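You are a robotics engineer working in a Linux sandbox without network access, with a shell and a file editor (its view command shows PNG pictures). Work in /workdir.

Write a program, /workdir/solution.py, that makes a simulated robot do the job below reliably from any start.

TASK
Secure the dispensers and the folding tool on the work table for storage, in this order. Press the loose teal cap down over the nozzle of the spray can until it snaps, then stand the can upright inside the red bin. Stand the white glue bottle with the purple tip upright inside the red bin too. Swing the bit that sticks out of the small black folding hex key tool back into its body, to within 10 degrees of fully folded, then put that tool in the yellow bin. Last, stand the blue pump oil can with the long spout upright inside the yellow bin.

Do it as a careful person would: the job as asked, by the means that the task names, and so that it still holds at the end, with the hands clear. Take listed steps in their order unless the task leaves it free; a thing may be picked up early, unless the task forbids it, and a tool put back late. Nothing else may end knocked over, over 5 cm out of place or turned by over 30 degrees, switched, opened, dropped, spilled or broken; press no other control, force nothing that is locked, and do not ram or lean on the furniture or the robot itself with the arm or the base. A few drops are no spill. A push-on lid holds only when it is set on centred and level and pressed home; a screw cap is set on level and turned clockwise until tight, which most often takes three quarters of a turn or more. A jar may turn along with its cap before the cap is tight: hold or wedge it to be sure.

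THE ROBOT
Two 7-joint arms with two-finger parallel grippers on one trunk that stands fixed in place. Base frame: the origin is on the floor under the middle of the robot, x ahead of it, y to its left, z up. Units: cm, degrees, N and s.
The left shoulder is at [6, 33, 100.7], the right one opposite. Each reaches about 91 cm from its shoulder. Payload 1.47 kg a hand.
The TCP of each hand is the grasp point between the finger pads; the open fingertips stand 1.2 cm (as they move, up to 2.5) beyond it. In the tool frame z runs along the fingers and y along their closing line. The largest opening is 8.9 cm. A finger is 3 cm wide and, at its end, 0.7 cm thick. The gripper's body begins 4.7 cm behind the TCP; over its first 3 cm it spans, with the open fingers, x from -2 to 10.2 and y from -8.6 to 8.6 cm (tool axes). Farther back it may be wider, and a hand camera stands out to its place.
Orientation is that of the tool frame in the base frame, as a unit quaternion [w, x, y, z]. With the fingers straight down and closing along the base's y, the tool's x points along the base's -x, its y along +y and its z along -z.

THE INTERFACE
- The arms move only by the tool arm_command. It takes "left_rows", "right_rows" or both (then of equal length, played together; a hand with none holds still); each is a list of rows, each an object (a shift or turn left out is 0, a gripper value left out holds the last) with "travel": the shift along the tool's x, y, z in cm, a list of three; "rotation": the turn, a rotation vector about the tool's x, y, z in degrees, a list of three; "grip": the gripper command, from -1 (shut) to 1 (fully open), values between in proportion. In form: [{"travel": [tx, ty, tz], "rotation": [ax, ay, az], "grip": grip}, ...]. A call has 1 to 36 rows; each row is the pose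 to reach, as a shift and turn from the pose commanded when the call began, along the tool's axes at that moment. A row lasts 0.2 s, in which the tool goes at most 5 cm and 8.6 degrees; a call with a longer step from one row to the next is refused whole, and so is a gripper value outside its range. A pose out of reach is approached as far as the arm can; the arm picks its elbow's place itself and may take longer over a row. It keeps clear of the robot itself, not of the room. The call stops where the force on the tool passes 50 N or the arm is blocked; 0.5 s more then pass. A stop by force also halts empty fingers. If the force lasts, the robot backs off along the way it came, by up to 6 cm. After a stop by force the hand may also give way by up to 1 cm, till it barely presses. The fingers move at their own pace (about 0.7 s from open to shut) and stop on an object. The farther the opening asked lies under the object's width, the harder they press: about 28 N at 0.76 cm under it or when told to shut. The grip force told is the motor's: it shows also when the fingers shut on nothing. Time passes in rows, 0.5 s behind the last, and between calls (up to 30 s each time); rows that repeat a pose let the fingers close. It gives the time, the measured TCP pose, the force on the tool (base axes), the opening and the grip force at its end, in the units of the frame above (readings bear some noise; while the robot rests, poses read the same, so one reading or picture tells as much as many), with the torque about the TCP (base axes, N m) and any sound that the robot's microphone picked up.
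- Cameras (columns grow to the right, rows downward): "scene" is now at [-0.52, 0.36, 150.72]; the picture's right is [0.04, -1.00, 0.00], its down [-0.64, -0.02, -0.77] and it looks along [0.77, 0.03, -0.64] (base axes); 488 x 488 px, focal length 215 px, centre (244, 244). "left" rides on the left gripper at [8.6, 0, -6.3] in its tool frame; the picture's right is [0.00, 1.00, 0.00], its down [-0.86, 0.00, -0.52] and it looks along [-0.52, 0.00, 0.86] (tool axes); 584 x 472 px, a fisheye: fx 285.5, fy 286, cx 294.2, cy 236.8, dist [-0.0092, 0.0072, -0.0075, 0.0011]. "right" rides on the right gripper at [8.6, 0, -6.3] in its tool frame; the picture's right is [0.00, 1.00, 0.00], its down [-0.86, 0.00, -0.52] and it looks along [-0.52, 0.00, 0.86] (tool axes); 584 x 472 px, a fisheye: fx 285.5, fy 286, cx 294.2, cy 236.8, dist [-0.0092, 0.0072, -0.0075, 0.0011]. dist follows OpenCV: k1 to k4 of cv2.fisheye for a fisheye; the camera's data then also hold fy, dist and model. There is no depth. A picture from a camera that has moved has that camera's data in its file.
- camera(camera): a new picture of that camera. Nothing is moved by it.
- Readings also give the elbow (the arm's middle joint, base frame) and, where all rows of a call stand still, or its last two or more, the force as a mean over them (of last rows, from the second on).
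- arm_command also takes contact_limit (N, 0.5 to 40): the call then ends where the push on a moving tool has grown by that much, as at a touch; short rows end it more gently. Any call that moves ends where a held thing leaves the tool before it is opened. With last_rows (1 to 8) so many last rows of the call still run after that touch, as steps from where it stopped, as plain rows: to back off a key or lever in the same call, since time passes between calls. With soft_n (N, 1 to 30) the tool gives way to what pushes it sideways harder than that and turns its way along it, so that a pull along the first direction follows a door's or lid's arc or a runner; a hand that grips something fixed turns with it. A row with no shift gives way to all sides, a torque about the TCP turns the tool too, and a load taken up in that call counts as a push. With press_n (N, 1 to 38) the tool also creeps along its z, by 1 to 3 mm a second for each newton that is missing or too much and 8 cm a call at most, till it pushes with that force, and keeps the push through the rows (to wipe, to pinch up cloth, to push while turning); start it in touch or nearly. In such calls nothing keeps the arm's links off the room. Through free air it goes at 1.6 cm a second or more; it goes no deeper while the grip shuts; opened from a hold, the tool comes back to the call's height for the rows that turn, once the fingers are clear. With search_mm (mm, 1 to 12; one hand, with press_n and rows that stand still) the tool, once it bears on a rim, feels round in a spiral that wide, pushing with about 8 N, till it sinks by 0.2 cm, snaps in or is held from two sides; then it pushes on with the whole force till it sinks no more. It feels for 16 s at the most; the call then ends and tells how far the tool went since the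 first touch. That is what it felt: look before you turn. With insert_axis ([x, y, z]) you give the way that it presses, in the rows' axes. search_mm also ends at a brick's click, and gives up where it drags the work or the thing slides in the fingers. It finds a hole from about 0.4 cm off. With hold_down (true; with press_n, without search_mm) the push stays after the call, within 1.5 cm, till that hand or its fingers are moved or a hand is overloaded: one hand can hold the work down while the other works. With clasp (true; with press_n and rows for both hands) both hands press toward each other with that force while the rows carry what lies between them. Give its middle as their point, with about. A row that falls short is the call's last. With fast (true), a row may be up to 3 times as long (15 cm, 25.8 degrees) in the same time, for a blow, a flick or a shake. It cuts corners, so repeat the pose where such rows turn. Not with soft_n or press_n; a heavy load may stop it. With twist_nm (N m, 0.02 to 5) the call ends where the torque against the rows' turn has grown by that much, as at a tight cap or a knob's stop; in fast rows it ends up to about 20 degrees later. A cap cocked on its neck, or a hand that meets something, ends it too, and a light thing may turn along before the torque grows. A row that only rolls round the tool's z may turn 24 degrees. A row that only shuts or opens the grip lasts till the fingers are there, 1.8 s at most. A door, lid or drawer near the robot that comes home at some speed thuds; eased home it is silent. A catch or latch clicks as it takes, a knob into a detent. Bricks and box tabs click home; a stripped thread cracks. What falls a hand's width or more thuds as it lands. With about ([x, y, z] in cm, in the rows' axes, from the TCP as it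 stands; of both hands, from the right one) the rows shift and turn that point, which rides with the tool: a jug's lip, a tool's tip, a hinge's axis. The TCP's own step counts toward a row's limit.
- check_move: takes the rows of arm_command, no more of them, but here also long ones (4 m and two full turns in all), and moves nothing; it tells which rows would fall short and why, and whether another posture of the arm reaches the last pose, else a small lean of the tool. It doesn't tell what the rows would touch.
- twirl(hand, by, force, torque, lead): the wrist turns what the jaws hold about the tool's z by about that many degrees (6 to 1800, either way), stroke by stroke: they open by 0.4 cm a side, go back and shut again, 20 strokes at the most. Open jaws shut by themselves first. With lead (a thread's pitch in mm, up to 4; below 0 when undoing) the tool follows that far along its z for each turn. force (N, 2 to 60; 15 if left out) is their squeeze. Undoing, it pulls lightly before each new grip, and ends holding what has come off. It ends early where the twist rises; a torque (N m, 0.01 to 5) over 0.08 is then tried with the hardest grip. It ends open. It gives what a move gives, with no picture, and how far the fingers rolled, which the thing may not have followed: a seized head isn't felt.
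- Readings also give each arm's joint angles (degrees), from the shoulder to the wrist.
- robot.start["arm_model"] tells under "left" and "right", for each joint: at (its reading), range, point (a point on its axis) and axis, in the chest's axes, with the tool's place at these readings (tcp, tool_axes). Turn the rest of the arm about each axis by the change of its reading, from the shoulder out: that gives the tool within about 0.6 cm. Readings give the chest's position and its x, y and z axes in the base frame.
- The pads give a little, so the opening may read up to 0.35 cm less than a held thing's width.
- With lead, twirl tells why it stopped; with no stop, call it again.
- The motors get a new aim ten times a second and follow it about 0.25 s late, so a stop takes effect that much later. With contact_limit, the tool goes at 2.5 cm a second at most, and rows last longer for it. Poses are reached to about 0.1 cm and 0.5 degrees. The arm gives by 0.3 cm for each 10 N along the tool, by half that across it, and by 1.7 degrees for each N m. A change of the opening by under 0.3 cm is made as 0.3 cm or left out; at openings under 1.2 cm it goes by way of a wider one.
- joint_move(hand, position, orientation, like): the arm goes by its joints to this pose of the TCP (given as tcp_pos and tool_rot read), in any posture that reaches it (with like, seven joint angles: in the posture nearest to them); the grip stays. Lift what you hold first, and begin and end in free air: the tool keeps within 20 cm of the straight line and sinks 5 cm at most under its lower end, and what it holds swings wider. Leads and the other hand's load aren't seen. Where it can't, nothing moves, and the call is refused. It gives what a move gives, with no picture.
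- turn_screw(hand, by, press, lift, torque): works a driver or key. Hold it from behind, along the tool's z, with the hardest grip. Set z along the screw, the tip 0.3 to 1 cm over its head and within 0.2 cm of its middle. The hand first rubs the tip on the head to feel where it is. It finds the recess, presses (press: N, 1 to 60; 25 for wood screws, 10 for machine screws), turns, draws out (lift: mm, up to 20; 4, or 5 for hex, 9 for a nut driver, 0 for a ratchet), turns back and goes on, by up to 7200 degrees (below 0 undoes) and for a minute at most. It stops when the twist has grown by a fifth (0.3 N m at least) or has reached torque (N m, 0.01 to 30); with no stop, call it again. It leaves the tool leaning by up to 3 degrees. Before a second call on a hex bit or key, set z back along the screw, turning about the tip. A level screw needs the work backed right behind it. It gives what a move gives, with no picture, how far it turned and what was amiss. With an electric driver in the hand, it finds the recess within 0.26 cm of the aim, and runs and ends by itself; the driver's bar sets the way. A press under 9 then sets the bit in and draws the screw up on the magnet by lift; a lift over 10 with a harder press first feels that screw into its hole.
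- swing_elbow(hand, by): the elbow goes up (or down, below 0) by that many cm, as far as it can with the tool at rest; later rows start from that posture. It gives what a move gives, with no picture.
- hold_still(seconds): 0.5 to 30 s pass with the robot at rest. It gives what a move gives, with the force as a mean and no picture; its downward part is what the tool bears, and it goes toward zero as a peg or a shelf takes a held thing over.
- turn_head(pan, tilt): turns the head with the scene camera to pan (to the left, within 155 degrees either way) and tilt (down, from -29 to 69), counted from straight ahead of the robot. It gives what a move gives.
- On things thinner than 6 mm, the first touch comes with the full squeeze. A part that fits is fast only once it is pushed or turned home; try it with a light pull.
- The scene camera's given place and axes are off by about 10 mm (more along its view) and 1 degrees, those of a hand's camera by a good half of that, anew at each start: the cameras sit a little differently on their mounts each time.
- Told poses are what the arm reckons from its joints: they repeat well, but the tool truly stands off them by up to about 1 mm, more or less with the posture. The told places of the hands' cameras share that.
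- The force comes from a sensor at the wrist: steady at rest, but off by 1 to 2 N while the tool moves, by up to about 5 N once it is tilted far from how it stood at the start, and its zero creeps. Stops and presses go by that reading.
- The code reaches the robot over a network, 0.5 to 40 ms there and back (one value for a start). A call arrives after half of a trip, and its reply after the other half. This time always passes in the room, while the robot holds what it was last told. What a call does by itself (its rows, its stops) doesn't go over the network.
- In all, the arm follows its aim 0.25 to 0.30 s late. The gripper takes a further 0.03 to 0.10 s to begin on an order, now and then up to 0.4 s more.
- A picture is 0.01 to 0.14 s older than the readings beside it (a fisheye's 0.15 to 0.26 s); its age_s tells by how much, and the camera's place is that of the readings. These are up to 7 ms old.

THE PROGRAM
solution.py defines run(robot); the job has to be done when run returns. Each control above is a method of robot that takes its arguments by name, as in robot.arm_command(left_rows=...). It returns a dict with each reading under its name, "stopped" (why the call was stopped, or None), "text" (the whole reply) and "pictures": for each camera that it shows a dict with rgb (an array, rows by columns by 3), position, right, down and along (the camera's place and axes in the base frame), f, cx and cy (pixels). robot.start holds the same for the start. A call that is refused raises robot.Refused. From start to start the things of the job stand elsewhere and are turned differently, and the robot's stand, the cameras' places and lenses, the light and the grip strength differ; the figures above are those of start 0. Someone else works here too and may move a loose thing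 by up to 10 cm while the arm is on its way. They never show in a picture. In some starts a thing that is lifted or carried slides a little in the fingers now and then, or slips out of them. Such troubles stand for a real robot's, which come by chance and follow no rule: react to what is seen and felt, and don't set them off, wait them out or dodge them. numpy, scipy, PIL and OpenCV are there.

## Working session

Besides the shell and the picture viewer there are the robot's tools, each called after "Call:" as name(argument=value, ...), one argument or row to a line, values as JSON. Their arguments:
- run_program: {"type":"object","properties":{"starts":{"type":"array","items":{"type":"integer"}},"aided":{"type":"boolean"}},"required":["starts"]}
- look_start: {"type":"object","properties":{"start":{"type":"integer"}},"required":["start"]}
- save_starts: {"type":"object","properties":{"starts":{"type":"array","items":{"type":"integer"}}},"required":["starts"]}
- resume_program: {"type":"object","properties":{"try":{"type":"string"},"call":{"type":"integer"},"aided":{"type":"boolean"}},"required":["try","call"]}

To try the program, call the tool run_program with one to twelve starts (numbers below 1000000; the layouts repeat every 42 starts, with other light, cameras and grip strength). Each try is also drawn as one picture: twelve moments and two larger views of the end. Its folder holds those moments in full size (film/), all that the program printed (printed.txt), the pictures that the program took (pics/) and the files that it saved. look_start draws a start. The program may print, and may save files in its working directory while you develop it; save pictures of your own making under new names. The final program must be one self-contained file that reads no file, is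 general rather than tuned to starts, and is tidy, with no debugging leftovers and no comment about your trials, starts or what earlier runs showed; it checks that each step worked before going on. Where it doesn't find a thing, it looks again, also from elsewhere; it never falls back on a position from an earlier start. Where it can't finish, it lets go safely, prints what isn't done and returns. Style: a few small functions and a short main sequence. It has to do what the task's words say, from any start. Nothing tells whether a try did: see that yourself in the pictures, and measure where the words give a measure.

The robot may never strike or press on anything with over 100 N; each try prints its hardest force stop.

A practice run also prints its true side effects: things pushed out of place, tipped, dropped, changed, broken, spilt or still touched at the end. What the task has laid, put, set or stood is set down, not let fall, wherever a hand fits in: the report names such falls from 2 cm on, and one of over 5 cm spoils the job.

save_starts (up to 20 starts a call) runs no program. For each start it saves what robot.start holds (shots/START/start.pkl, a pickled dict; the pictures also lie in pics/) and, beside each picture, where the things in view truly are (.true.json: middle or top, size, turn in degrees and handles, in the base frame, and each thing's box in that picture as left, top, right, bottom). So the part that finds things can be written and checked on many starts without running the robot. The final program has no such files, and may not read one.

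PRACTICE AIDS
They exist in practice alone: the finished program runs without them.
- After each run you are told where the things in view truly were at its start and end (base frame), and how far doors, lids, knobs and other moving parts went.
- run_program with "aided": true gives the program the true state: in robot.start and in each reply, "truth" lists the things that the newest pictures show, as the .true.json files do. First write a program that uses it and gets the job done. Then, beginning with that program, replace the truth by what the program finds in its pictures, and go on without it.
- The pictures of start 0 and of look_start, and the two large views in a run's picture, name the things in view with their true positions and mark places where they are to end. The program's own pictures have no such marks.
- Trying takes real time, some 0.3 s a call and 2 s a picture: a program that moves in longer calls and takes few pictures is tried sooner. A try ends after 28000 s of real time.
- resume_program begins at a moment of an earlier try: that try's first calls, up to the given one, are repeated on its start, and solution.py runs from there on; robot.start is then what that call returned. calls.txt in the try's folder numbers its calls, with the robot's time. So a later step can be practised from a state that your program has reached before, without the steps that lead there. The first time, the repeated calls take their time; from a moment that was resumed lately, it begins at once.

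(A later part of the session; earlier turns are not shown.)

Call:
run_program(
  starts=[1,2,3,4,5,6,7,8,10,11],
  aided=true,
)

```text
start 1: the program ran to its end; ended at 618 s after 396 calls; force stops 0; side effects: none; picture: runs/019_start1/film.png
truly, at the start (base frame, cm): contact cleaner can middle [52.3, 4.5, 79.6], turned 19.0 degrees; parts bin top [55.5, -14.3, 71.9], turned 98.0 degrees; glue bottle middle [50.0, -35.5, 80.2], turned -84.0 degrees; folding hex key tool middle [65.1, 10.7, 72.6], turned -23.0 degrees; parts bin middle [55.6, 39.3, 77.7], turned 123.0 degrees; oil can middle [52.4, -55.2, 80.8], turned 89.0 degrees; parts bin top [55.6, 39.3, 71.9], turned 123.0 degrees; lid middle [52.0, 18.0, 73.8], turned 90.0 degrees; parts bin middle [55.5, -14.3, 77.7], turned 98.0 degrees
truly, at the end (base frame, cm): contact cleaner can middle [61.9, -13.7, 80.0], turned -2.0 degrees; parts bin top [55.5, -14.3, 71.9], turned 98.0 degrees; glue bottle middle [53.5, -12.6, 80.6], turned 19.0 degrees; fold-out cross-head bit middle [58.9, 43.5, 73.1], turned to 0.1 degrees (shut 0.0, open 180.0); folding hex key tool middle [59.5, 42.2, 73.0], turned 34.0 degrees; parts bin middle [55.6, 39.3, 77.7], turned 123.0 degrees; oil can middle [51.5, 33.8, 81.2], turned 81.0 degrees; grey fan plug middle [50.0, -77.5, 93.0], turned -180.0 degrees
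truly, parts that move: fold-out cross-head bit turns from 0 (shut) to 180 (open) degrees: 178 at the start, -0 to 178 on the way, 0.1 at the end; five millimetre hex key turns from 0 (shut) to 180 (open) degrees: 0 at the start, 0 to 13.6 on the way, 13.6 at the end; six millimetre hex key turns from 0 (shut) to 180 (open) degrees: 0 at the start, 0 to 15.7 on the way, 15.7 at the end; four millimetre hex key turns from 0 (shut) to 180 (open) degrees: 0 at the start, 0 to 13.2 on the way, 13.2 at the end; hand vacuum switch turns from -11 (shut) to 11 (open) degrees: -11 at the start, -11 to -11 on the way, -11 at the end; dust cup release button slides from 0 (shut) to 3 (open) mm: -0 at the start, -0 to -0 on the way, -0 at the end; fan rotor turns from 0 (shut) to 360 (open) degrees: -0 at the start, -0 to -0 on the way, -0 at the end; two millimetre hex key turns from 0 (shut) to 180 (open) degrees: 0 at the start, 0 to 14.2 on the way, 14.2 at the end

start 2: the program ran to its end; ended at 316 s after 245 calls; force stops 0; side effects: none; picture: runs/019_start2/film.png
truly, at the start (base frame, cm): contact cleaner can middle [56.0, 13.1, 79.6], turned 95.0 degrees; parts bin top [62.8, -2.8, 71.9], turned -89.0 degrees; glue bottle middle [56.1, -26.3, 80.2], turned 2.0 degrees; folding hex key tool middle [67.9, 20.9, 72.6], turned -154.0 degrees; parts bin middle [60.1, 38.6, 77.7], turned -72.0 degrees; oil can middle [53.9, -51.7, 80.8], turned -86.0 degrees; parts bin top [60.1, 38.6, 71.9], turned -72.0 degrees; lid middle [57.0, 23.0, 73.8], turned 90.0 degrees; parts bin middle [62.8, -2.8, 77.7], turned -89.0 degrees
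truly, at the end (base frame, cm): contact cleaner can middle [73.7, 11.7, 79.8], turned 109.0 degrees; parts bin top [62.8, -2.8, 71.9], turned -89.0 degrees; glue bottle middle [56.1, -26.3, 80.2], turned 2.0 degrees; fold-out cross-head bit middle [70.0, 16.1, 72.1], turned to 172.1 degrees (shut 0.0, open 180.0); folding hex key tool middle [67.9, 20.8, 72.6], turned -154.0 degrees; parts bin middle [60.1, 38.6, 77.7], turned -72.0 degrees; oil can middle [53.9, -51.7, 80.8], turned -86.0 degrees; parts bin top [60.1, 38.6, 71.9], turned -72.0 degrees; grey fan plug middle [55.0, -72.5, 93.0], turned 180.0 degrees
truly, parts that move: fold-out cross-head bit turns from 0 (shut) to 180 (open) degrees: 178 at the start, 172.1 to 178 on the way, 172.1 at the end; six millimetre hex key turns from 0 (shut) to 180 (open) degrees: 0 at the start, 0 to 0 on the way, 0 at the end; five millimetre hex key turns from 0 (shut) to 180 (open) degrees: 0 at the start, 0 to 0 on the way, 0 at the end; fan rotor turns from 0 (shut) to 360 (open) degrees: -0 at the start, -0 to -0 on the way, -0 at the end; hand vacuum switch turns from -11 (shut) to 11 (open) degrees: -11 at the start, -11 to -11 on the way, -11 at the end; four millimetre hex key turns from 0 (shut) to 180 (open) degrees: 0 at the start, 0 to 0 on the way, 0 at the end; two millimetre hex key turns from 0 (shut) to 180 (open) degrees: 0 at the start, 0 to 0 on the way, 0 at the end; three millimetre hex key turns from 0 (shut) to 180 (open) degrees: 0 at the start, 0 to 0 on the way, 0 at the end
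Stopped: the cap could not be put in its place. Not done: capping the spray can; standing the can in the red bin; standing the glue in the red bin; folding the tool and putting it in the yellow bin; standing the oil can in the yellow bin

start 3: the program ran to its end; ended at 424 s after 265 calls; force stops 0; side effects: none; picture: runs/019_start3/film.png
truly, at the start (base frame, cm): contact cleaner can middle [53.8, 13.2, 79.6], turned -88.0 degrees; glue bottle middle [65.5, -27.8, 80.2], turned -102.0 degrees; folding hex key tool middle [70.9, 14.0, 72.6], turned -122.0 degrees; parts bin middle [58.3, 44.1, 77.7], turned 23.0 degrees; oil can middle [59.9, -47.2, 80.8], turned -8.0 degrees; parts bin middle [61.0, -7.9, 77.7], turned 163.0 degrees
truly, at the end (base frame, cm): contact cleaner can middle [63.1, -2.1, 80.0], turned -90.0 degrees; parts bin top [61.0, -7.9, 71.9], turned 163.0 degrees; glue bottle middle [58.7, -9.0, 80.6], turned -99.0 degrees; fold-out cross-head bit middle [62.1, 40.6, 73.1], turned to 0.7 degrees (shut 0.0, open 180.0); folding hex key tool middle [60.8, 40.2, 73.0], turned -67.0 degrees; parts bin middle [58.3, 44.1, 77.7], turned 23.0 degrees; oil can middle [55.9, 44.7, 81.2], turned 65.0 degrees; grey fan plug middle [55.0, -72.5, 93.0], turned 180.0 degrees
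truly, parts that move: fold-out cross-head bit turns from 0 (shut) to 180 (open) degrees: 178 at the start, -0 to 178 on the way, 0.7 at the end; six millimetre hex key turns from 0 (shut) to 180 (open) degrees: 0 at the start, 0 to 0.1 on the way, 0.1 at the end; five millimetre hex key turns from 0 (shut) to 180 (open) degrees: 0 at the start, 0 to 0.1 on the way, 0.1 at the end; two millimetre hex key turns from 0 (shut) to 180 (open) degrees: 0 at the start, 0 to 0.1 on the way, 0.1 at the end; fan rotor turns from 0 (shut) to 360 (open) degrees: -0 at the start, -0 to -0 on the way, -0 at the end; hand vacuum switch turns from -11 (shut) to 11 (open) degrees: -11 at the start, -11 to -11 on the way, -11 at the end; four millimetre hex key turns from 0 (shut) to 180 (open) degrees: 0 at the start, 0 to 0.1 on the way, 0.1 at the end; three millimetre hex key turns from 0 (shut) to 180 (open) degrees: 0 at the start, 0 to 0.1 on the way, 0.1 at the end

start 4: the program ran to its end; ended at 468 s after 272 calls; force stops 0; side effects: none; picture: runs/019_start4/film.png
truly, at the start (base frame, cm): contact cleaner can middle [70.5, 23.6, 79.6], turned -85.0 degrees; glue bottle middle [67.3, -23.9, 80.2], turned 168.0 degrees; fold-out cross-head bit middle [56.2, 13.8, 72.5], turned to 178.0 degrees (shut 0.0, open 180.0); folding hex key tool middle [53.6, 18.4, 72.6], turned -149.0 degrees; parts bin middle [63.1, 47.8, 77.7], turned 38.0 degrees; oil can middle [58.2, -50.8, 80.8], turned -131.0 degrees; parts bin middle [65.4, -3.4, 77.7], turned 8.0 degrees
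truly, at the end (base frame, cm): contact cleaner can middle [66.4, -9.7, 80.0], turned -107.0 degrees; parts bin top [65.4, -3.4, 71.9], turned 8.0 degrees; glue bottle middle [63.2, -2.3, 80.6], turned 152.0 degrees; fold-out cross-head bit middle [69.4, 46.6, 72.9], turned to 179.6 degrees (shut 0.0, open 180.0); folding hex key tool middle [65.2, 43.6, 73.0], turned -52.0 degrees; parts bin middle [63.1, 47.8, 77.7], turned 38.0 degrees; oil can middle [60.5, 47.5, 81.2], turned 80.0 degrees; parts bin top [63.1, 47.8, 71.9], turned 38.0 degrees; grey fan plug middle [55.0, -67.5, 93.0], turned -180.0 degrees
truly, parts that move: fold-out cross-head bit turns from 0 (shut) to 180 (open) degrees: 178 at the start, 177.8 to 179.7 on the way, 179.6 at the end; five millimetre hex key turns from 0 (shut) to 180 (open) degrees: 0 at the start, 0 to 0.1 on the way, 0.1 at the end; six millimetre hex key turns from 0 (shut) to 180 (open) degrees: 0 at the start, 0 to 0.1 on the way, 0.1 at the end; three millimetre hex key turns from 0 (shut) to 180 (open) degrees: 0 at the start, 0 to 0.1 on the way, 0.1 at the end; two millimetre hex key turns from 0 (shut) to 180 (open) degrees: 0 at the start, 0 to 0.1 on the way, 0.1 at the end; fan rotor turns from 0 (shut) to 360 (open) degrees: -0 at the start, -0 to -0 on the way, -0 at the end; four millimetre hex key turns from 0 (shut) to 180 (open) degrees: 0 at the start, 0 to 0.1 on the way, 0.1 at the end; hand vacuum switch turns from -11 (shut) to 11 (open) degrees: -11 at the start, -11 to -11 on the way, -11 at the end

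start 5: the program ran to its end; ended at 430 s after 266 calls; force stops 0; side effects: none; picture: runs/019_start5/film.png
truly, at the start (base frame, cm): contact cleaner can middle [71.8, 21.6, 79.6], turned -24.0 degrees; parts bin top [61.9, -3.9, 71.9], turned 71.0 degrees; glue bottle middle [61.4, -29.6, 80.2], turned 142.0 degrees; folding hex key tool middle [57.3, 13.0, 72.6], turned -153.0 degrees; parts bin middle [60.8, 40.1, 77.7], turned -3.0 degrees; oil can middle [66.4, -54.8, 80.8], turned -16.0 degrees; lid middle [57.0, 23.0, 73.8], turned 90.0 degrees; six millimetre hex key middle [55.8, 14.6, 72.7], turned to 0.0 degrees (shut 0.0, open 180.0); parts bin middle [61.9, -3.9, 77.7], turned 71.0 degrees
truly, at the end (base frame, cm): contact cleaner can middle [68.1, -6.3, 80.0], turned 22.0 degrees; parts bin top [61.9, -3.9, 71.9], turned 71.0 degrees; glue bottle middle [61.0, -1.6, 80.6], turned 174.0 degrees; fold-out cross-head bit middle [61.4, 35.4, 73.0], turned to 2.0 degrees (shut 0.0, open 180.0); folding hex key tool middle [62.8, 35.2, 73.0], turned 87.0 degrees; parts bin middle [60.8, 40.1, 77.7], turned -3.0 degrees; oil can middle [58.7, 41.6, 81.2], turned 39.0 degrees; grey fan plug middle [55.0, -72.5, 93.0], turned 180.0 degrees
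truly, parts that move: six millimetre hex key turns from 0 (shut) to 180 (open) degrees: 0 at the start, 0 to 0.1 on the way, 0.1 at the end; fold-out cross-head bit turns from 0 (shut) to 180 (open) degrees: 178 at the start, -0 to 178 on the way, 2 at the end; five millimetre hex key turns from 0 (shut) to 180 (open) degrees: 0 at the start, 0 to 0.1 on the way, 0.1 at the end; four millimetre hex key turns from 0 (shut) to 180 (open) degrees: 0 at the start, 0 to 0.1 on the way, 0.1 at the end; two millimetre hex key turns from 0 (shut) to 180 (open) degrees: 0 at the start, 0 to 0.1 on the way, 0.1 at the end; hand vacuum switch turns from -11 (shut) to 11 (open) degrees: -11 at the start, -11 to -11 on the way, -11 at the end; fan rotor turns from 0 (shut) to 360 (open) degrees: -0 at the start, -0 to -0 on the way, -0 at the end; three millimetre hex key turns from 0 (shut) to 180 (open) degrees: 0 at the start, 0 to 0.1 on the way, 0.1 at the end

start 6: the program ran to its end; ended at 607 s after 408 calls; force stops 0; side effects: folding hex key tool was let fall 4 cm into its place; picture: runs/019_start6/film.png
truly, at the start (base frame, cm): contact cleaner can middle [51.8, 28.3, 79.6], turned -17.0 degrees; parts bin top [43.3, -1.3, 71.9], turned 86.0 degrees; glue bottle middle [40.4, -18.7, 80.2], turned 150.0 degrees; fold-out cross-head bit middle [40.9, 19.3, 72.5], turned to 178.0 degrees (shut 0.0, open 180.0); folding hex key tool middle [46.1, 18.6, 72.6], turned 84.0 degrees; parts bin middle [39.4, 52.5, 77.7], turned 103.0 degrees; oil can middle [60.8, -45.0, 80.8], turned -175.0 degrees; parts bin top [39.4, 52.5, 71.9], turned 103.0 degrees; lid middle [37.0, 33.0, 73.8], turned 90.0 degrees; parts bin middle [43.3, -1.3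, 77.7], turned 86.0 degrees; five millimetre hex key middle [48.1, 18.1, 72.7], turned to 0.0 degrees (shut 0.0, open 180.0); black hand vacuum plug middle [64.5, 25.0, 73.4], turned -25.0 degrees; spare nozzle wheel middle [35.3, 1.2, 72.4], turned 86.0 degrees; spare nozzle wheel middle [35.6, -4.3, 72.4], turned 86.0 degrees
truly, at the end (base frame, cm): contact cleaner can middle [49.6, -1.7, 80.0], turned -51.0 degrees; glue bottle middle [41.7, -3.2, 80.6], turned 145.0 degrees; fold-out cross-head bit middle [44.7, 17.1, 72.4], turned to 175.5 degrees (shut 0.0, open 180.0); folding hex key tool middle [48.4, 20.9, 72.6], turned 138.0 degrees; parts bin middle [39.4, 52.5, 77.7], turned 103.0 degrees; oil can middle [50.7, 9.4, 80.8], turned 120.0 degrees; parts bin top [39.4, 52.5, 71.9], turned 103.0 degrees; grey fan plug middle [35.0, -62.5, 93.0], turned 180.0 degrees; fan cord middle [55.8, -49.3, 74.9]
truly, parts that move: fold-out cross-head bit turns from 0 (shut) to 180 (open) degrees: 178 at the start, 175.5 to 178 on the way, 175.5 at the end; five millimetre hex key turns from 0 (shut) to 180 (open) degrees: 0 at the start, 0 to 0.3 on the way, 0.3 at the end; six millimetre hex key turns from 0 (shut) to 180 (open) degrees: 0 at the start, 0 to 0 on the way, 0 at the end; hand vacuum switch turns from -11 (shut) to 11 (open) degrees: -11 at the start, -11 to -11 on the way, -11 at the end; fan rotor turns from 0 (shut) to 360 (open) degrees: -0 at the start, -0 to -0 on the way, -0 at the end; four millimetre hex key turns from 0 (shut) to 180 (open) degrees: 0 at the start, 0 to 1.4 on the way, 1.4 at the end; three millimetre hex key turns from 0 (shut) to 180 (open) degrees: 0 at the start, 0 to 1.2 on the way, 1.2 at the end; two millimetre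 hex key turns from 0 (shut) to 180 (open) degrees: 0 at the start, 0 to 0.4 on the way, 0.4 at the end
Stopped: the tool could not be put in its place. Not done: folding the tool and putting it in the yellow bin; standing the oil can in the yellow bin

start 7: the program ran to its end; ended at 391 s after 280 calls; force stops 0; side effects: glue tipped; glue on the floor; picture: runs/019_start7/film.png
truly, at the start (base frame, cm): contact cleaner can middle [59.6, 13.7, 79.6], turned 171.0 degrees; glue bottle middle [60.6, -30.5, 80.2], turned -170.0 degrees; fold-out cross-head bit middle [70.2, 14.4, 72.5], turned to 178.0 degrees (shut 0.0, open 180.0); folding hex key tool middle [71.2, 19.6, 72.6], turned 171.0 degrees; parts bin middle [64.9, 40.4, 77.7], turned 175.0 degrees; oil can middle [84.5, -46.5, 80.8], turned -166.0 degrees; lid middle [62.0, 23.0, 73.8], turned 90.0 degrees
truly, at the end (base frame, cm): contact cleaner can middle [64.0, -2.7, 80.0], turned 167.0 degrees; parts bin top [64.8, -9.0, 71.9], turned -175.0 degrees; glue bottle middle [12.4, -28.9, 2.1], turned 168.0 degrees; fold-out cross-head bit middle [70.2, 14.4, 72.5], turned to 178.0 degrees (shut 0.0, open 180.0); folding hex key tool middle [71.2, 19.6, 72.6], turned 171.0 degrees; parts bin middle [64.9, 40.4, 77.7], turned 175.0 degrees; oil can middle [84.5, -46.5, 80.8], turned -166.0 degrees; parts bin top [64.9, 40.4, 71.9], turned 175.0 degrees; grey fan plug middle [60.0, -72.5, 93.0], turned -180.0 degrees
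truly, parts that move: fold-out cross-head bit turns from 0 (shut) to 180 (open) degrees: 178 at the start, 178 to 178 on the way, 178 at the end; six millimetre hex key turns from 0 (shut) to 180 (open) degrees: 0 at the start, 0 to 0 on the way, 0 at the end; five millimetre hex key turns from 0 (shut) to 180 (open) degrees: 0 at the start, 0 to 0 on the way, 0 at the end; four millimetre hex key turns from 0 (shut) to 180 (open) degrees: 0 at the start, 0 to 0 on the way, 0 at the end; three millimetre hex key turns from 0 (shut) to 180 (open) degrees: 0 at the start, 0 to 0 on the way, 0 at the end; two millimetre hex key turns from 0 (shut) to 180 (open) degrees: 0 at the start, 0 to 0 on the way, 0 at the end; hand vacuum switch turns from -11 (shut) to 11 (open) degrees: -11 at the start, -11 to -11 on the way, -11 at the end
Stopped: the glue cannot be found. Not done: standing the glue in the red bin; folding the tool and putting it in the yellow bin; standing the oil can in the yellow bin

start 8: the program ran to its end; ended at 439 s after 266 calls; force stops 0; side effects: none; picture: runs/019_start8/film.png
truly, at the start (base frame, cm): contact cleaner can middle [59.8, 9.8, 79.6], turned -176.0 degrees; parts bin top [65.1, -12.9, 71.9], turned -88.0 degrees; glue bottle middle [68.3, -27.4, 80.2], turned 155.0 degrees; folding hex key tool middle [69.6, 14.6, 72.6], turned 166.0 degrees; parts bin middle [67.4, 42.2, 77.7], turned -148.0 degrees; oil can middle [64.3, -56.4, 80.8], turned -104.0 degrees
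truly, at the end (base frame, cm): contact cleaner can middle [59.1, -13.3, 80.0], turned 157.0 degrees; glue bottle middle [66.7, -10.9, 80.6], turned -108.0 degrees; fold-out cross-head bit middle [64.6, 46.0, 73.1], turned to 0.1 degrees (shut 0.0, open 180.0); folding hex key tool middle [65.8, 46.6, 73.0], turned 122.0 degrees; parts bin middle [67.4, 42.2, 77.7], turned -148.0 degrees; oil can middle [70.0, 41.9, 81.2], turned -106.0 degrees; parts bin top [67.4, 42.2, 71.9], turned -148.0 degrees; grey fan plug middle [60.0, -72.5, 93.0], turned -180.0 degrees; lid middle [59.1, -13.3, 87.2], turned 113.0 degrees
truly, parts that move: fold-out cross-head bit turns from 0 (shut) to 180 (open) degrees: 178 at the start, -0 to 178 on the way, 0.1 at the end; six millimetre hex key turns from 0 (shut) to 180 (open) degrees: 0 at the start, 0 to 0.1 on the way, 0.1 at the end; five millimetre hex key turns from 0 (shut) to 180 (open) degrees: 0 at the start, 0 to 0.1 on the way, 0.1 at the end; three millimetre hex key turns from 0 (shut) to 180 (open) degrees: 0 at the start, 0 to 0.1 on the way, 0.1 at the end; two millimetre hex key turns from 0 (shut) to 180 (open) degrees: 0 at the start, 0 to 0.1 on the way, 0.1 at the end; four millimetre hex key turns from 0 (shut) to 180 (open) degrees: 0 at the start, 0 to 0.1 on the way, 0.1 at the end; hand vacuum switch turns from -11 (shut) to 11 (open) degrees: -11 at the start, -11 to -11 on the way, -11 at the end; fan rotor turns from 0 (shut) to 360 (open) degrees: -0 at the start, -0 to -0 on the way, -0 at the end

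start 10: the program ran to its end; ended at 451 s after 269 calls; force stops 0; side effects: none; picture: runs/019_start10/film.png
truly, at the start (base frame, cm): contact cleaner can middle [60.2, 6.7, 79.6], turned 130.0 degrees; parts bin top [65.2, -8.8, 71.9], turned 82.0 degrees; glue bottle middle [58.9, -36.7, 80.2], turned 79.0 degrees; folding hex key tool middle [71.9, 18.1, 72.6], turned -45.0 degrees; parts bin middle [64.1, 38.6, 77.7], turned -33.0 degrees; oil can middle [74.0, -32.8, 80.8], turned 100.0 degrees; parts bin top [64.1, 38.6, 71.9], turned -33.0 degrees; parts bin middle [65.2, -8.8, 77.7], turned 82.0 degrees
truly, at the end (base frame, cm): contact cleaner can middle [71.5, -9.6, 80.0], turned 132.0 degrees; parts bin top [65.2, -8.8, 71.9], turned 82.0 degrees; glue bottle middle [63.5, -10.4, 80.6], turned -179.0 degrees; fold-out cross-head bit middle [60.0, 36.2, 73.1], turned to 1.5 degrees (shut 0.0, open 180.0); folding hex key tool middle [61.1, 35.3, 73.0], turned 57.0 degrees; parts bin middle [64.1, 38.6, 77.7], turned -33.0 degrees; oil can middle [65.5, 44.4, 81.2], turned -75.0 degrees; parts bin top [64.1, 38.6, 71.9], turned -33.0 degrees
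truly, parts that move: fold-out cross-head bit turns from 0 (shut) to 180 (open) degrees: 178 at the start, -0 to 178 on the way, 1.5 at the end; six millimetre hex key turns from 0 (shut) to 180 (open) degrees: 0 at the start, 0 to 0.1 on the way, 0.1 at the end; four millimetre hex key turns from 0 (shut) to 180 (open) degrees: 0 at the start, 0 to 0.1 on the way, 0.1 at the end; five millimetre hex key turns from 0 (shut) to 180 (open) degrees: 0 at the start, 0 to 0.1 on the way, 0.1 at the end; three millimetre hex key turns from 0 (shut) to 180 (open) degrees: 0 at the start, 0 to 0.1 on the way, 0.1 at the end; two millimetre hex key turns from 0 (shut) to 180 (open) degrees: 0 at the start, 0 to 0.1 on the way, 0.1 at the end; hand vacuum switch turns from -11 (shut) to 11 (open) degrees: -11 at the start, -11 to -11 on the way, -11 at the end; dust cup release button slides from 0 (shut) to 3 (open) mm: -0 at the start, -0 to -0 on the way, -0 at the end

start 11: the program ran to its end; ended at 441 s after 266 calls; force stops 0; side effects: none; picture: runs/019_start11/film.png
truly, at the start (base frame, cm): contact cleaner can middle [53.2, 5.8, 79.6], turned 15.0 degrees; parts bin top [62.3, -10.6, 71.9], turned 101.0 degrees; glue bottle middle [54.2, -33.3, 80.2], turned -119.0 degrees; folding hex key tool middle [69.1, 5.5, 72.6], turned -135.0 degrees; parts bin middle [63.5, 39.4, 77.7], turned -33.0 degrees; oil can middle [56.4, -61.0, 80.8], turned -66.0 degrees; parts bin top [63.5, 39.4, 71.9], turned -33.0 degrees; parts bin middle [62.3, -10.6, 77.7], turned 101.0 degrees; lid middle [57.0, 18.0, 73.8], turned 90.0 degrees
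truly, at the end (base frame, cm): contact cleaner can middle [68.4, -9.4, 80.0], turned 20.0 degrees; glue bottle middle [60.2, -8.9, 80.6], turned -13.0 degrees; fold-out cross-head bit middle [60.4, 36.1, 73.1], turned to 0.7 degrees (shut 0.0, open 180.0); folding hex key tool middle [59.4, 37.0, 73.0], turned -123.0 degrees; parts bin middle [63.5, 39.4, 77.7], turned -33.0 degrees; oil can middle [64.7, 45.1, 81.2], turned -75.0 degrees; parts bin top [63.5, 39.4, 71.9], turned -33.0 degrees; grey fan plug middle [55.0, -77.5, 93.0], turned -180.0 degrees
truly, parts that move: six millimetre hex key turns from 0 (shut) to 180 (open) degrees: 0 at the start, 0 to 0.1 on the way, 0.1 at the end; fold-out cross-head bit turns from 0 (shut) to 180 (open) degrees: 178 at the start, -0 to 178 on the way, 0.7 at the end; five millimetre hex key turns from 0 (shut) to 180 (open) degrees: 0 at the start, 0 to 0.1 on the way, 0.1 at the end; two millimetre hex key turns from 0 (shut) to 180 (open) degrees: 0 at the start, 0 to 0.1 on the way, 0.1 at the end; four millimetre hex key turns from 0 (shut) to 180 (open) degrees: 0 at the start, 0 to 0.1 on the way, 0.1 at the end; hand vacuum switch turns from -11 (shut) to 11 (open) degrees: -11 at the start, -11 to -11 on the way, -11 at the end; fan rotor turns from 0 (shut) to 360 (open) degrees: -0 at the start, -0 to -0 on the way, -0 at the end; three millimetre hex key turns from 0 (shut) to 180 (open) degrees: 0 at the start, 0 to 0.1 on the way, 0.1 at the end
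```

```bash
cd /workdir; python dev/dg.py 019_start1/ 019_start4 019_start6 019_start7 | cut -c1-160
```

```text
== calls.txtTraceback (most recent call last):
  File "/workdir/dev/dg.py", line 5, in <module>
    for l in open(d+'/log.txt'):
             ~~~~^^^^^^^^^^^^^^
NotADirectoryError: [Errno 20] Not a directory: '/workdir/runs/019_start1/calls.txt/log.txt'
```

```bash
cd /workdir && wc -l src/*.py && cat src/a_head.py src/b_view.py
```

```text
  111 src/a_head.py
  288 src/b_view.py
   24 src/c_hand.py
   63 src/d_arm.py
   77 src/e_rig.py
  148 src/f_plan.py
  131 src/g_bench.py
  322 src/h_job.py
 1164 total
"""Cap the spray can, fold the hex key tool and put four things away in two bins.

Lengths are in cm, angles in degrees; a pose is a 4 x 4 matrix in the base frame.
"""
import contextlib
import functools
import itertools
from collections import namedtuple

import cv2
import numpy as np
from scipy.optimize import least_squares
from scipy.spatial import ConvexHull
from scipy.spatial.transform import Rotation


class Trouble(Exception):
    """A step did not work."""


# ---------------------------------------------------------------- geometry

def shift(x=0.0, y=0.0, z=0.0):
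    pose = np.eye(4)
    pose[:3, 3] = x, y, z
    return pose


def turn(x=0.0, y=0.0, z=0.0):
    pose = np.eye(4)
    pose[:3, :3] = Rotation.from_rotvec([x, y, z], degrees=True).as_matrix()
    return pose


def place(pose, points):
    """Points given in the frame of a pose (or of a stack of poses), in the outer frame."""
    return np.asarray(points) @ np.swapaxes(pose[..., :3, :3], -1, -2) + pose[..., None, :3, 3]


def yaw_of(pose):
    return np.degrees(np.arctan2(pose[1, 0], pose[0, 0]))


def apart(a, b):
    return np.linalg.norm(a[:3, 3] - b[:3, 3])


def pointing(heading, tilt):
    """Fingers down, then raised by tilt toward heading, with the camera on the upper side."""
    return turn(z=heading) @ turn(y=-tilt) @ turn(x=180)


def lathe(*profile):
    """Points of a round body, from (radius, height) pairs."""
    angles = np.radians(np.arange(0, 360, 7.5))
    return np.array([(r * np.cos(a), r * np.sin(a), z) for r, z in profile for a in angles])


def tube(a, b):
    """Points of a piece of the oil can's spout."""
    ball = lathe(*((.38 * np.cos(t), .38 * np.sin(t)) for t in np.linspace(-1.5, 1.5, 7)))[::4]
    return np.vstack([ball + a, ball + b])


def block(*levels):
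    """Corners of a box, from (half length, half width, height) triples."""
    return np.array([(a * i, b * j, z) for a, b, z in levels for i in (-1, 1) for j in (-1, 1)])


# ---------------------------------------------------------------- what things look like
# A thing's frame lies in the middle of its foot. Its x points to a bin's low front, to the
# hex tool's hinge and to the oil can's handle.

HUES = {'red': (-14, 7, .55), 'wood': (7, 27, .33), 'brass': (27, 55, .3), 'yellow': (33, 55, .5),
        'teal': (155, 198, .25), 'blue': (208, 240, .28), 'purple': (255, 310, .28)}
CAP_SEAT = 13.0     # height of the cap's lower edge once it has snapped on
BIN_FLOOR = 0.4
ROUND = ('cap', 'can', 'capped can', 'glue')
TARGETS = {'cap': 'can', 'capped can': 'red bin', 'glue': 'red bin', 'tool': 'yellow bin',
           'oil can': 'yellow bin'}
HINGE = np.array([3.35, 0.0, 1.1])
SPOUT = np.array([(-1, 0, 14.7), (-2, 0, 16.1), (-4, 0, 17.4), (-6, 0, 17.9), (-8, 0, 18.2),
                  (-10, 0, 18.2), (-11.8, 0, 18.2)])
BIN = [block((11.4, 7.1, 0), (11.55, 7.25, 6.6)), block((.1, 7.1, 0), (.4, 7.4, 12.5)) - [11.3, 0, 0],
       *(block((11.4, .1, 0), (11.7, .4, 12.5)) + [0, y, 0] for y in (-7, 7))]
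CAP = lathe((3.28, 0), (3.2, 4.35), (3.0, 4.6))

# Convex parts, each with its colour.
OUTLINES = {
    'cap': [('teal', CAP)],
    'can': [('tin', lathe((3.3, .2), (3.3, 12.6), (2.7, 13.6), (1.6, 14.6)))],
    'capped can': [('pale', lathe((3.3, .2), (3.3, CAP_SEAT))), ('teal', CAP + [0, 0, CAP_SEAT])],
    'glue': [('purple', lathe((1.5, 13), (1.5, 14.7), (.2, 16.8)))],
    'tool': [('grey', block((3.6, 1.95, .7), (3.6, 1.95, 1.8)))],
    'oil can': [('blue', lathe((3.9, .2), (3.9, 7), (2, 9.3))),
                ('brass', lathe((1.95, 9.4), (1.95, 11.1))),
                ('brass', tube(*SPOUT[:2])), ('brass', tube(*SPOUT[3::2]))],
    'red bin': [('red', part) for part in BIN],
    'yellow bin': [('yellow', part) for part in BIN],
}
# Level cuts (colour, height, half length, half width); a cut as long as it is wide is round.
CUTS = {
    'cap': [('teal', .5, 3.2, 3.2), ('teal', 4.3, 3.2, 3.2)],
    'can': [('tin', 3, 3.2, 3.2), ('tin', 7, 3.2, 3.2), ('tin', 11, 3.2, 3.2), ('pale', 14, 2, 2)],
    'capped can': [('pale', 5, 3.2, 3.2), ('teal', 13.5, 3.2, 3.2), ('teal', 17.3, 3.2, 3.2)],
    'glue': [('purple', 13, 1.5, 1.5), ('purple', 14.6, 1.5, 1.5)],
    'tool': [('grey', 1.2, 3.8, 2), ('dark', 1.2, 3.8, 2)],
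    'oil can': [('blue', 1, 3.8, 3.8), ('blue', 6.5, 3.8, 3.8)],
    'red bin': [('red', .5, 11.4, 7.1), ('red', 12, 11.7, 7.4)],
    'yellow bin': [('yellow', .5, 11.4, 7.1), ('yellow', 12, 11.7, 7.4)],
}


# ---------------------------------------------------------------- pictures

class View:
    """A picture of a hand's fisheye camera, with its colour masks."""

    def __init__(self, picture, mount, opening, load=None):
        self.picture = picture
        self.focal = np.array([picture['f'], picture['fy']])
        self.centre = np.array([picture['cx'], picture['cy']])
        axes = np.column_stack([picture[key] for key in ('right', 'down', 'along')])
        self.told = shift(*picture['position'])
        self.told[:3, :3] = Rotation.from_matrix(axes).as_matrix()
        self.remount(mount)
        self.rgb = cv2.GaussianBlur(picture['rgb'].astype(np.float32) / 255, (0, 0), .7)
        self.seen = self.unhidden(opening, load)
        self.masks = self.colours()

    def remount(self, mount):
        """Correct the told camera pose by the mount's error (a shift and a turn)."""
        self.pose = self.told @ shift(*mount[:3]) @ turn(*mount[3:])
        self.origin = self.pose[:3, 3]

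    def bend(self, angle):
        return angle * np.polyval([*self.picture['dist'][::-1], 1], angle ** 2)

    def lens(self, local):
        radius = np.hypot(local[..., 0], local[..., 1]) + 1e-9
        angle = np.minimum(np.arctan2(radius, local[..., 2]), 1.5)
        return local[..., :2] * (self.bend(angle) / radius)[..., None] * self.focal + self.centre - .5

    def project(self, points):
        return self.lens((points - self.origin) @ self.pose[:3, :3])

    def rays(self, pixels):
        flat = (pixels + .5 - self.centre) / self.focal
        radius = np.linalg.norm(flat, axis=-1, keepdims=True) + 1e-9
        angles = np.linspace(0, 1.5, 600)
        angle = np.interp(radius, self.bend(angles), angles)
        return np.concatenate([flat / radius * np.sin(angle), np.cos(angle)], -1) @ self.pose[:3, :3].T

    def unhidden(self, opening, load):
        """Where the picture shows neither the lens's rim nor the hand or the points of its load."""
        rows, columns = self.rgb.shape[:2]
        seen = np.zeros((rows, columns), np.float32)
        cv2.circle(seen, tuple(int(c) for c in self.centre), 290, 1, -1)
        seen[int(.87 * rows):] = 0
        camera = shift(8.65, 0, -6.3) @ turn(y=-31.2) @ turn(z=90)
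        for part in [*hand_parts(opening)[:6], *([] if load is None else [load])]:
            pixels = self.lens(place(np.linalg.inv(camera), part)).astype(np.int32)
            cv2.fillConvexPoly(seen, cv2.convexHull(pixels), 0)
        return cv2.erode(seen, np.ones((19, 29), np.uint8))

    def colours(self):
        hue, saturation, value = cv2.split(cv2.cvtColor(self.rgb, cv2.COLOR_RGB2HSV))
        hue = (hue + 40) % 360 - 40
        masks = {name: (hue > low) & (hue <= high) & (saturation > least) & (value > .06)
                 for name, (low, high, least) in HUES.items()}
        level, depth = (np.median(x[masks['wood']]) if masks['wood'].any() else .5 for x in (value, saturation))
        masks['grey'] = (saturation < .33) | (value < .3 * level)
        masks['dark'] = (saturation < .42) & (value < .7 * level)
        masks['pale'] = (saturation < .72 * depth) & (value > .6 * level)
        masks['tin'] = masks['pale'] | masks['teal']
        return {name: mask * self.seen for name, mask in masks.items()}


def sample(image, pixels):
    pixels = pixels.astype(np.float32)
    return cv2.remap(image, pixels[..., 0], pixels[..., 1], cv2.INTER_LINEAR)


def share(views, colour, points):
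    """For a 2-D array of points: in what share of the views each has this colour."""
    hits, seen = 0, .2
    for view in views:
        pixels = view.project(points)
        hits = hits + sample(view.masks[colour], pixels)
        seen = seen + sample(view.seen, pixels)
    return hits / seen


def matches(views):
    """Pairs of views with the pixels that show the same spots."""
    sift = cv2.SIFT_create(2500, contrastThreshold=.015, enable_precise_upscale=True)
    features = []
    for view in views:
        grey = cv2.createCLAHE(3, (6, 6)).apply(cv2.cvtColor(view.picture['rgb'], cv2.COLOR_RGB2GRAY))
        keys, marks = sift.detectAndCompute(grey, view.seen.astype(np.uint8))
        features.append((view, np.array([key.pt for key in keys]), marks))
    for (a, at_a, marks_a), (b, at_b, marks_b) in itertools.combinations(features, 2):
        good = [(m.queryIdx, m.trainIdx) for m, n in cv2.BFMatcher().knnMatch(marks_a, marks_b, k=2)
                if m.distance < .75 * n.distance]
        if len(good) > 5:
            i, j = np.transpose(good)
            _, miss, far = triangulate(a, b, at_a[i], at_b[j])
            keep = (abs(miss) < 12) & (far > 12) & (far < 150)
            yield a, b, at_a[i[keep]], at_b[j[keep]]


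def triangulate(a, b, pixels_a, pixels_b):
    """Where rays meet, by how many pixels they miss each other, and how far away."""
    ray_a, ray_b, base = a.rays(pixels_a), b.rays(pixels_b), b.origin - a.origin
    normal = np.cross(ray_a, ray_b)
    square = (normal ** 2).sum(1) + 1e-9
    far_a = (np.cross(base, ray_b) * normal).sum(1) / square
    far_b = (np.cross(base, ray_a) * normal).sum(1) / square
    points = (a.origin + ray_a * far_a[:, None] + b.origin + ray_b * far_b[:, None]) / 2
    miss = normal @ base / np.sqrt(square) / np.hypot(far_a, far_b) * a.focal[0]
    return points, miss, np.minimum(far_a, far_b)


def calibrate(views):
    """The mount's error that makes one camera's views agree, and the spots they then show."""
    pairs = list(matches(views))

    def misses(mount):
        for view in views:
            view.remount(mount)
        return np.concatenate([triangulate(*pair)[1] for pair in pairs] + [mount / 2])

    mount = np.zeros(6)
    for scale in (2, .5):
        mount = least_squares(misses, mount, loss='cauchy', f_scale=scale).x
    agree = abs(misses(mount)[:-6]) < 1
    return mount, np.vstack([triangulate(*pair)[0] for pair in pairs])[agree]


def table_height(points):
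    counts, edges = np.histogram(points[:, 2], np.arange(40, 100, .5))
    height = edges[np.argmax(np.convolve(counts, [1, 1, 1], 'same'))] + .25
    for band in (1, .4):
        height = np.median(points[abs(points[:, 2] - height) < band, 2])
    return height


# ---------------------------------------------------------------- finding things

def stencil(length, width, yaw, cell):
    """Filters that take the mean of a cut's inside and of the rim round it."""
    half = int((np.hypot(length, width) + 2) / cell)
    x, y = np.mgrid[-half:half + 1, -half:half + 1] * cell
    c, s = np.cos(np.radians(yaw)), np.sin(np.radians(yaw))
    along, across = abs(c * x + s * y) - length, abs(c * y - s * x) - width
    out = np.hypot(x, y) - width if length == width else np.maximum(along, across)
    inside, rim = out < 0, (out > .3) & (out < 1.8)
    ends, sides = rim & (along > across), rim & (along <= across)
    return inside / inside.sum(), (ends / ends.sum() + sides / sides.sum()) / 2


def search(name, views, height, area, taken):
    """Upright poses in an area (x from, x to, y from, y to) that suit the views, the best first."""
    cell, solid = (.8, 4) if 'bin' in name else (.4, 0)
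    x, y = np.meshgrid(np.arange(*area[:2], cell), np.arange(*area[2:], cell), indexing='ij')
    cuts = [(*(share(views, tint, np.dstack([x, y, 0 * x + height + z])) for tint in (colour, 'wood')), size)
            for colour, z, *size in CUTS[name]]

    def score(yaw, own, table, size):
        inside, rim = stencil(*size, yaw, cell)
        return cv2.filter2D(own, -1, inside - rim) - solid * cv2.filter2D(table, -1, inside)

    yaws = np.arange(0, 1 if name in (*ROUND, 'oil can') else 180, 6)
    scores = np.array([sum(score(yaw, *cut) for cut in cuts) for yaw in yaws])
    for pose in taken:
        scores[:, np.hypot(x - pose[0, 3], y - pose[1, 3]) < 4.5] = -np.inf
    least = scores.max() - .5 * abs(scores.max())
    for _ in range(4):
        k, i, j = np.unravel_index(np.argmax(scores), scores.shape)
        if scores[k, i, j] >= least:
            yield shift(x[i, j], y[i, j], height) @ turn(z=yaws[k])
        alike = abs((yaws - yaws[k] + 90) % 180 - 90) < 45
        scores[alike[:, None, None] & (np.hypot(x - x[i, j], y - y[i, j]) < 5)] = -np.inf


def contour(view, pose, points):
    """Evenly spread points of a convex part's outline, in the thing's own frame."""
    local = place(pose, points) - view.origin
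    axes = np.linalg.svd(local.mean(0)[None])[2]
    flat = local @ axes.T
    corners = points[ConvexHull(flat[:, 1:] / flat[:, :1]).vertices]
    corners = np.vstack([corners, corners[:1]])
    run = np.r_[0, np.cumsum(np.linalg.norm(np.diff(corners, axis=0), axis=1))]
    return np.column_stack([np.interp(np.linspace(0, run[-1], 90, endpoint=False), run, column)
                            for column in corners.T])


def outline(view, pose, parts):
    """Points of the outline that convex parts have together, their pixels and their normals there."""
    rims = np.array([contour(view, pose, points) for points in parts])
    pixels = view.project(place(pose, rims))
    normals = (np.roll(pixels, 1, 1) - np.roll(pixels, -1, 1))[..., ::-1] * [1, -1]
    normals /= np.linalg.norm(normals, axis=2, keepdims=True) + 1e-9
    normals *= np.sign(((pixels - pixels.mean(1, keepdims=True)) * normals).sum((1, 2), keepdims=True))
    covered = np.zeros(view.seen.shape, np.uint8)
    for polygon in pixels:
        cv2.fillPoly(covered, [polygon.round().astype(np.int32)], 1)
    outer = sample(covered, pixels + 2.5 * normals) == 0
    return rims[outer], pixels[outer], normals[outer]


def edges(view, pose, colour, parts, window):
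    """Outline points, their normals in the picture and the colour's edge near each of them."""
    rim, pixels, normals = outline(view, pose, [points for tint, points in parts if tint == colour])
    steps = np.arange(-window - 3, window + 3.1, .5)
    lines = pixels[:, None] + steps[:, None] * normals[:, None]
    rgb, mask = sample(view.rgb, lines), sample(view.masks[colour], lines)
    contrast = np.linalg.norm(rgb[:, 8:-4] - rgb[:, 4:-8], axis=2)
    border = np.clip(mask[:, :-12] - mask[:, 12:], 0, 1)
    best = np.argmax(contrast * (border + .1) * np.exp(-.5 * (steps[6:-6] / window) ** 2), axis=1)
    each = np.arange(len(rim))
    seen = sample(view.seen, lines).min(1) > .5
    keep = seen & (border[each, best] > .5)
    return rim[keep], normals[keep], lines[each, best + 6][keep], seen.sum()


def fit(parts, pose, views, free):
    """Move a pose along its free axes (0-2 shifts, 3-5 turns) onto the edges in the views.

    Gives the pose and the share of the visible outline that lies on an edge.
    """
    def moved(values):
        step = np.zeros(6)
        step[list(free)] = values
        return pose @ shift(*step[:3]) @ turn(*step[3:] * 10)

    def misses(values):
        trial = moved(values)
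        return np.concatenate([((view.project(place(trial, rim)) - edge) * normals).sum(1)
                               for view, rim, normals, edge, _ in found] + [values])

    for window in (10, 6, 3, 2):
        found = [(view, *edges(view, pose, colour, parts, window)) for view in views for colour in dict(parts)]
        result = least_squares(misses, np.zeros(len(free)), loss='cauchy', f_scale=window / 3)
        pose = moved(result.x)
    return pose, (abs(result.fun[:-len(free)]) < 2).sum() / (sum(part[-1] for part in found) + 20)


def bit_sign(views, pose):
    """How plainly the views show a thin pale line where the tool's bit would stick out."""
    x, y = np.mgrid[4.9:7.6:.2, -1.2:1.21:.08]
    lines = []
    for view in views:
        pixels = view.project(place(pose, np.dstack([x, y, 0 * x + 1])))
        rgb = sample(view.rgb, pixels)
        paleness = rgb.min(2) / (rgb.max(2) + .05) * sample(view.seen, pixels)
        lines.append(np.median(paleness - np.median(paleness, 1, keepdims=True), 0).max())
    return 5 * np.mean(lines)


def front_sign(view, pose, colour):
    """How plainly a view shows a bin's front: its label from outside, its notch from inside."""
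    z, y = np.meshgrid([2, 4.6, 9, 11], np.arange(-4.5, 4.6, .5), indexing='ij')
    pixels = view.project(place(pose, np.dstack([0 * y + 11.6, y, z])))
    foot, label, notch, top = sample(view.masks[colour], pixels)
    ahead = (np.linalg.inv(pose) @ view.pose)[0, 3] - 11.6
    signs = foot * notch * (1 - label) if ahead > 0 else label * (1 - notch) * (1 - top)
    return (signs * sample(view.seen, pixels).min(0)).mean() * min(abs(ahead) / 15, 1)


def facing(name, pose, views):
    """How well the views agree with the way that a thing is turned."""
    if name == 'tool':
        return bit_sign(views, pose)
    if name == 'oil can':
        return share(views, 'brass', place(pose, np.linspace(SPOUT[:-1], SPOUT[1:], 4))).mean()
    return np.mean([front_sign(view, pose, name.split()[0]) for view in views])


def recognise(name, views, height, area, taken, expected=None):
    """A thing's pose in the views, and the share of its outline that they show there."""
    def kept(pose):
        return .05 * (expected is not None and angle(pose, expected) < 45)

    def best(guesses):
        fits = [fit(OUTLINES[name], guess, views, free) for guess in guesses]
        return max(fits, key=lambda found: found[1] + kept(found[0]))

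    free = (0, 1) if name in ROUND else (0, 1, 3, 4, 5) if name == 'oil can' else (0, 1, 5)
    guesses = list(search(name, views, height, area, taken))
    if name == 'oil can':
        pose = fit(OUTLINES[name][:1], guesses[0], views, (0, 1))[0]
        guesses = [max((pose @ turn(z=yaw) for yaw in range(0, 360, 2)), key=lambda p: facing(name, p, views))]
    pose, quality = best(guesses + [expected] * (expected is not None))
    if 'bin' in name:
        pose, quality = best(pose @ shift(x) @ turn(z=yaw) for x in (0, -2.5, 2.5) for yaw in (0, 180))
    if name == 'tool' or 'bin' in name:
        pose = max(pose, pose @ turn(z=180), key=lambda p: facing(name, p, views) + kept(p))
    return pose, quality
```

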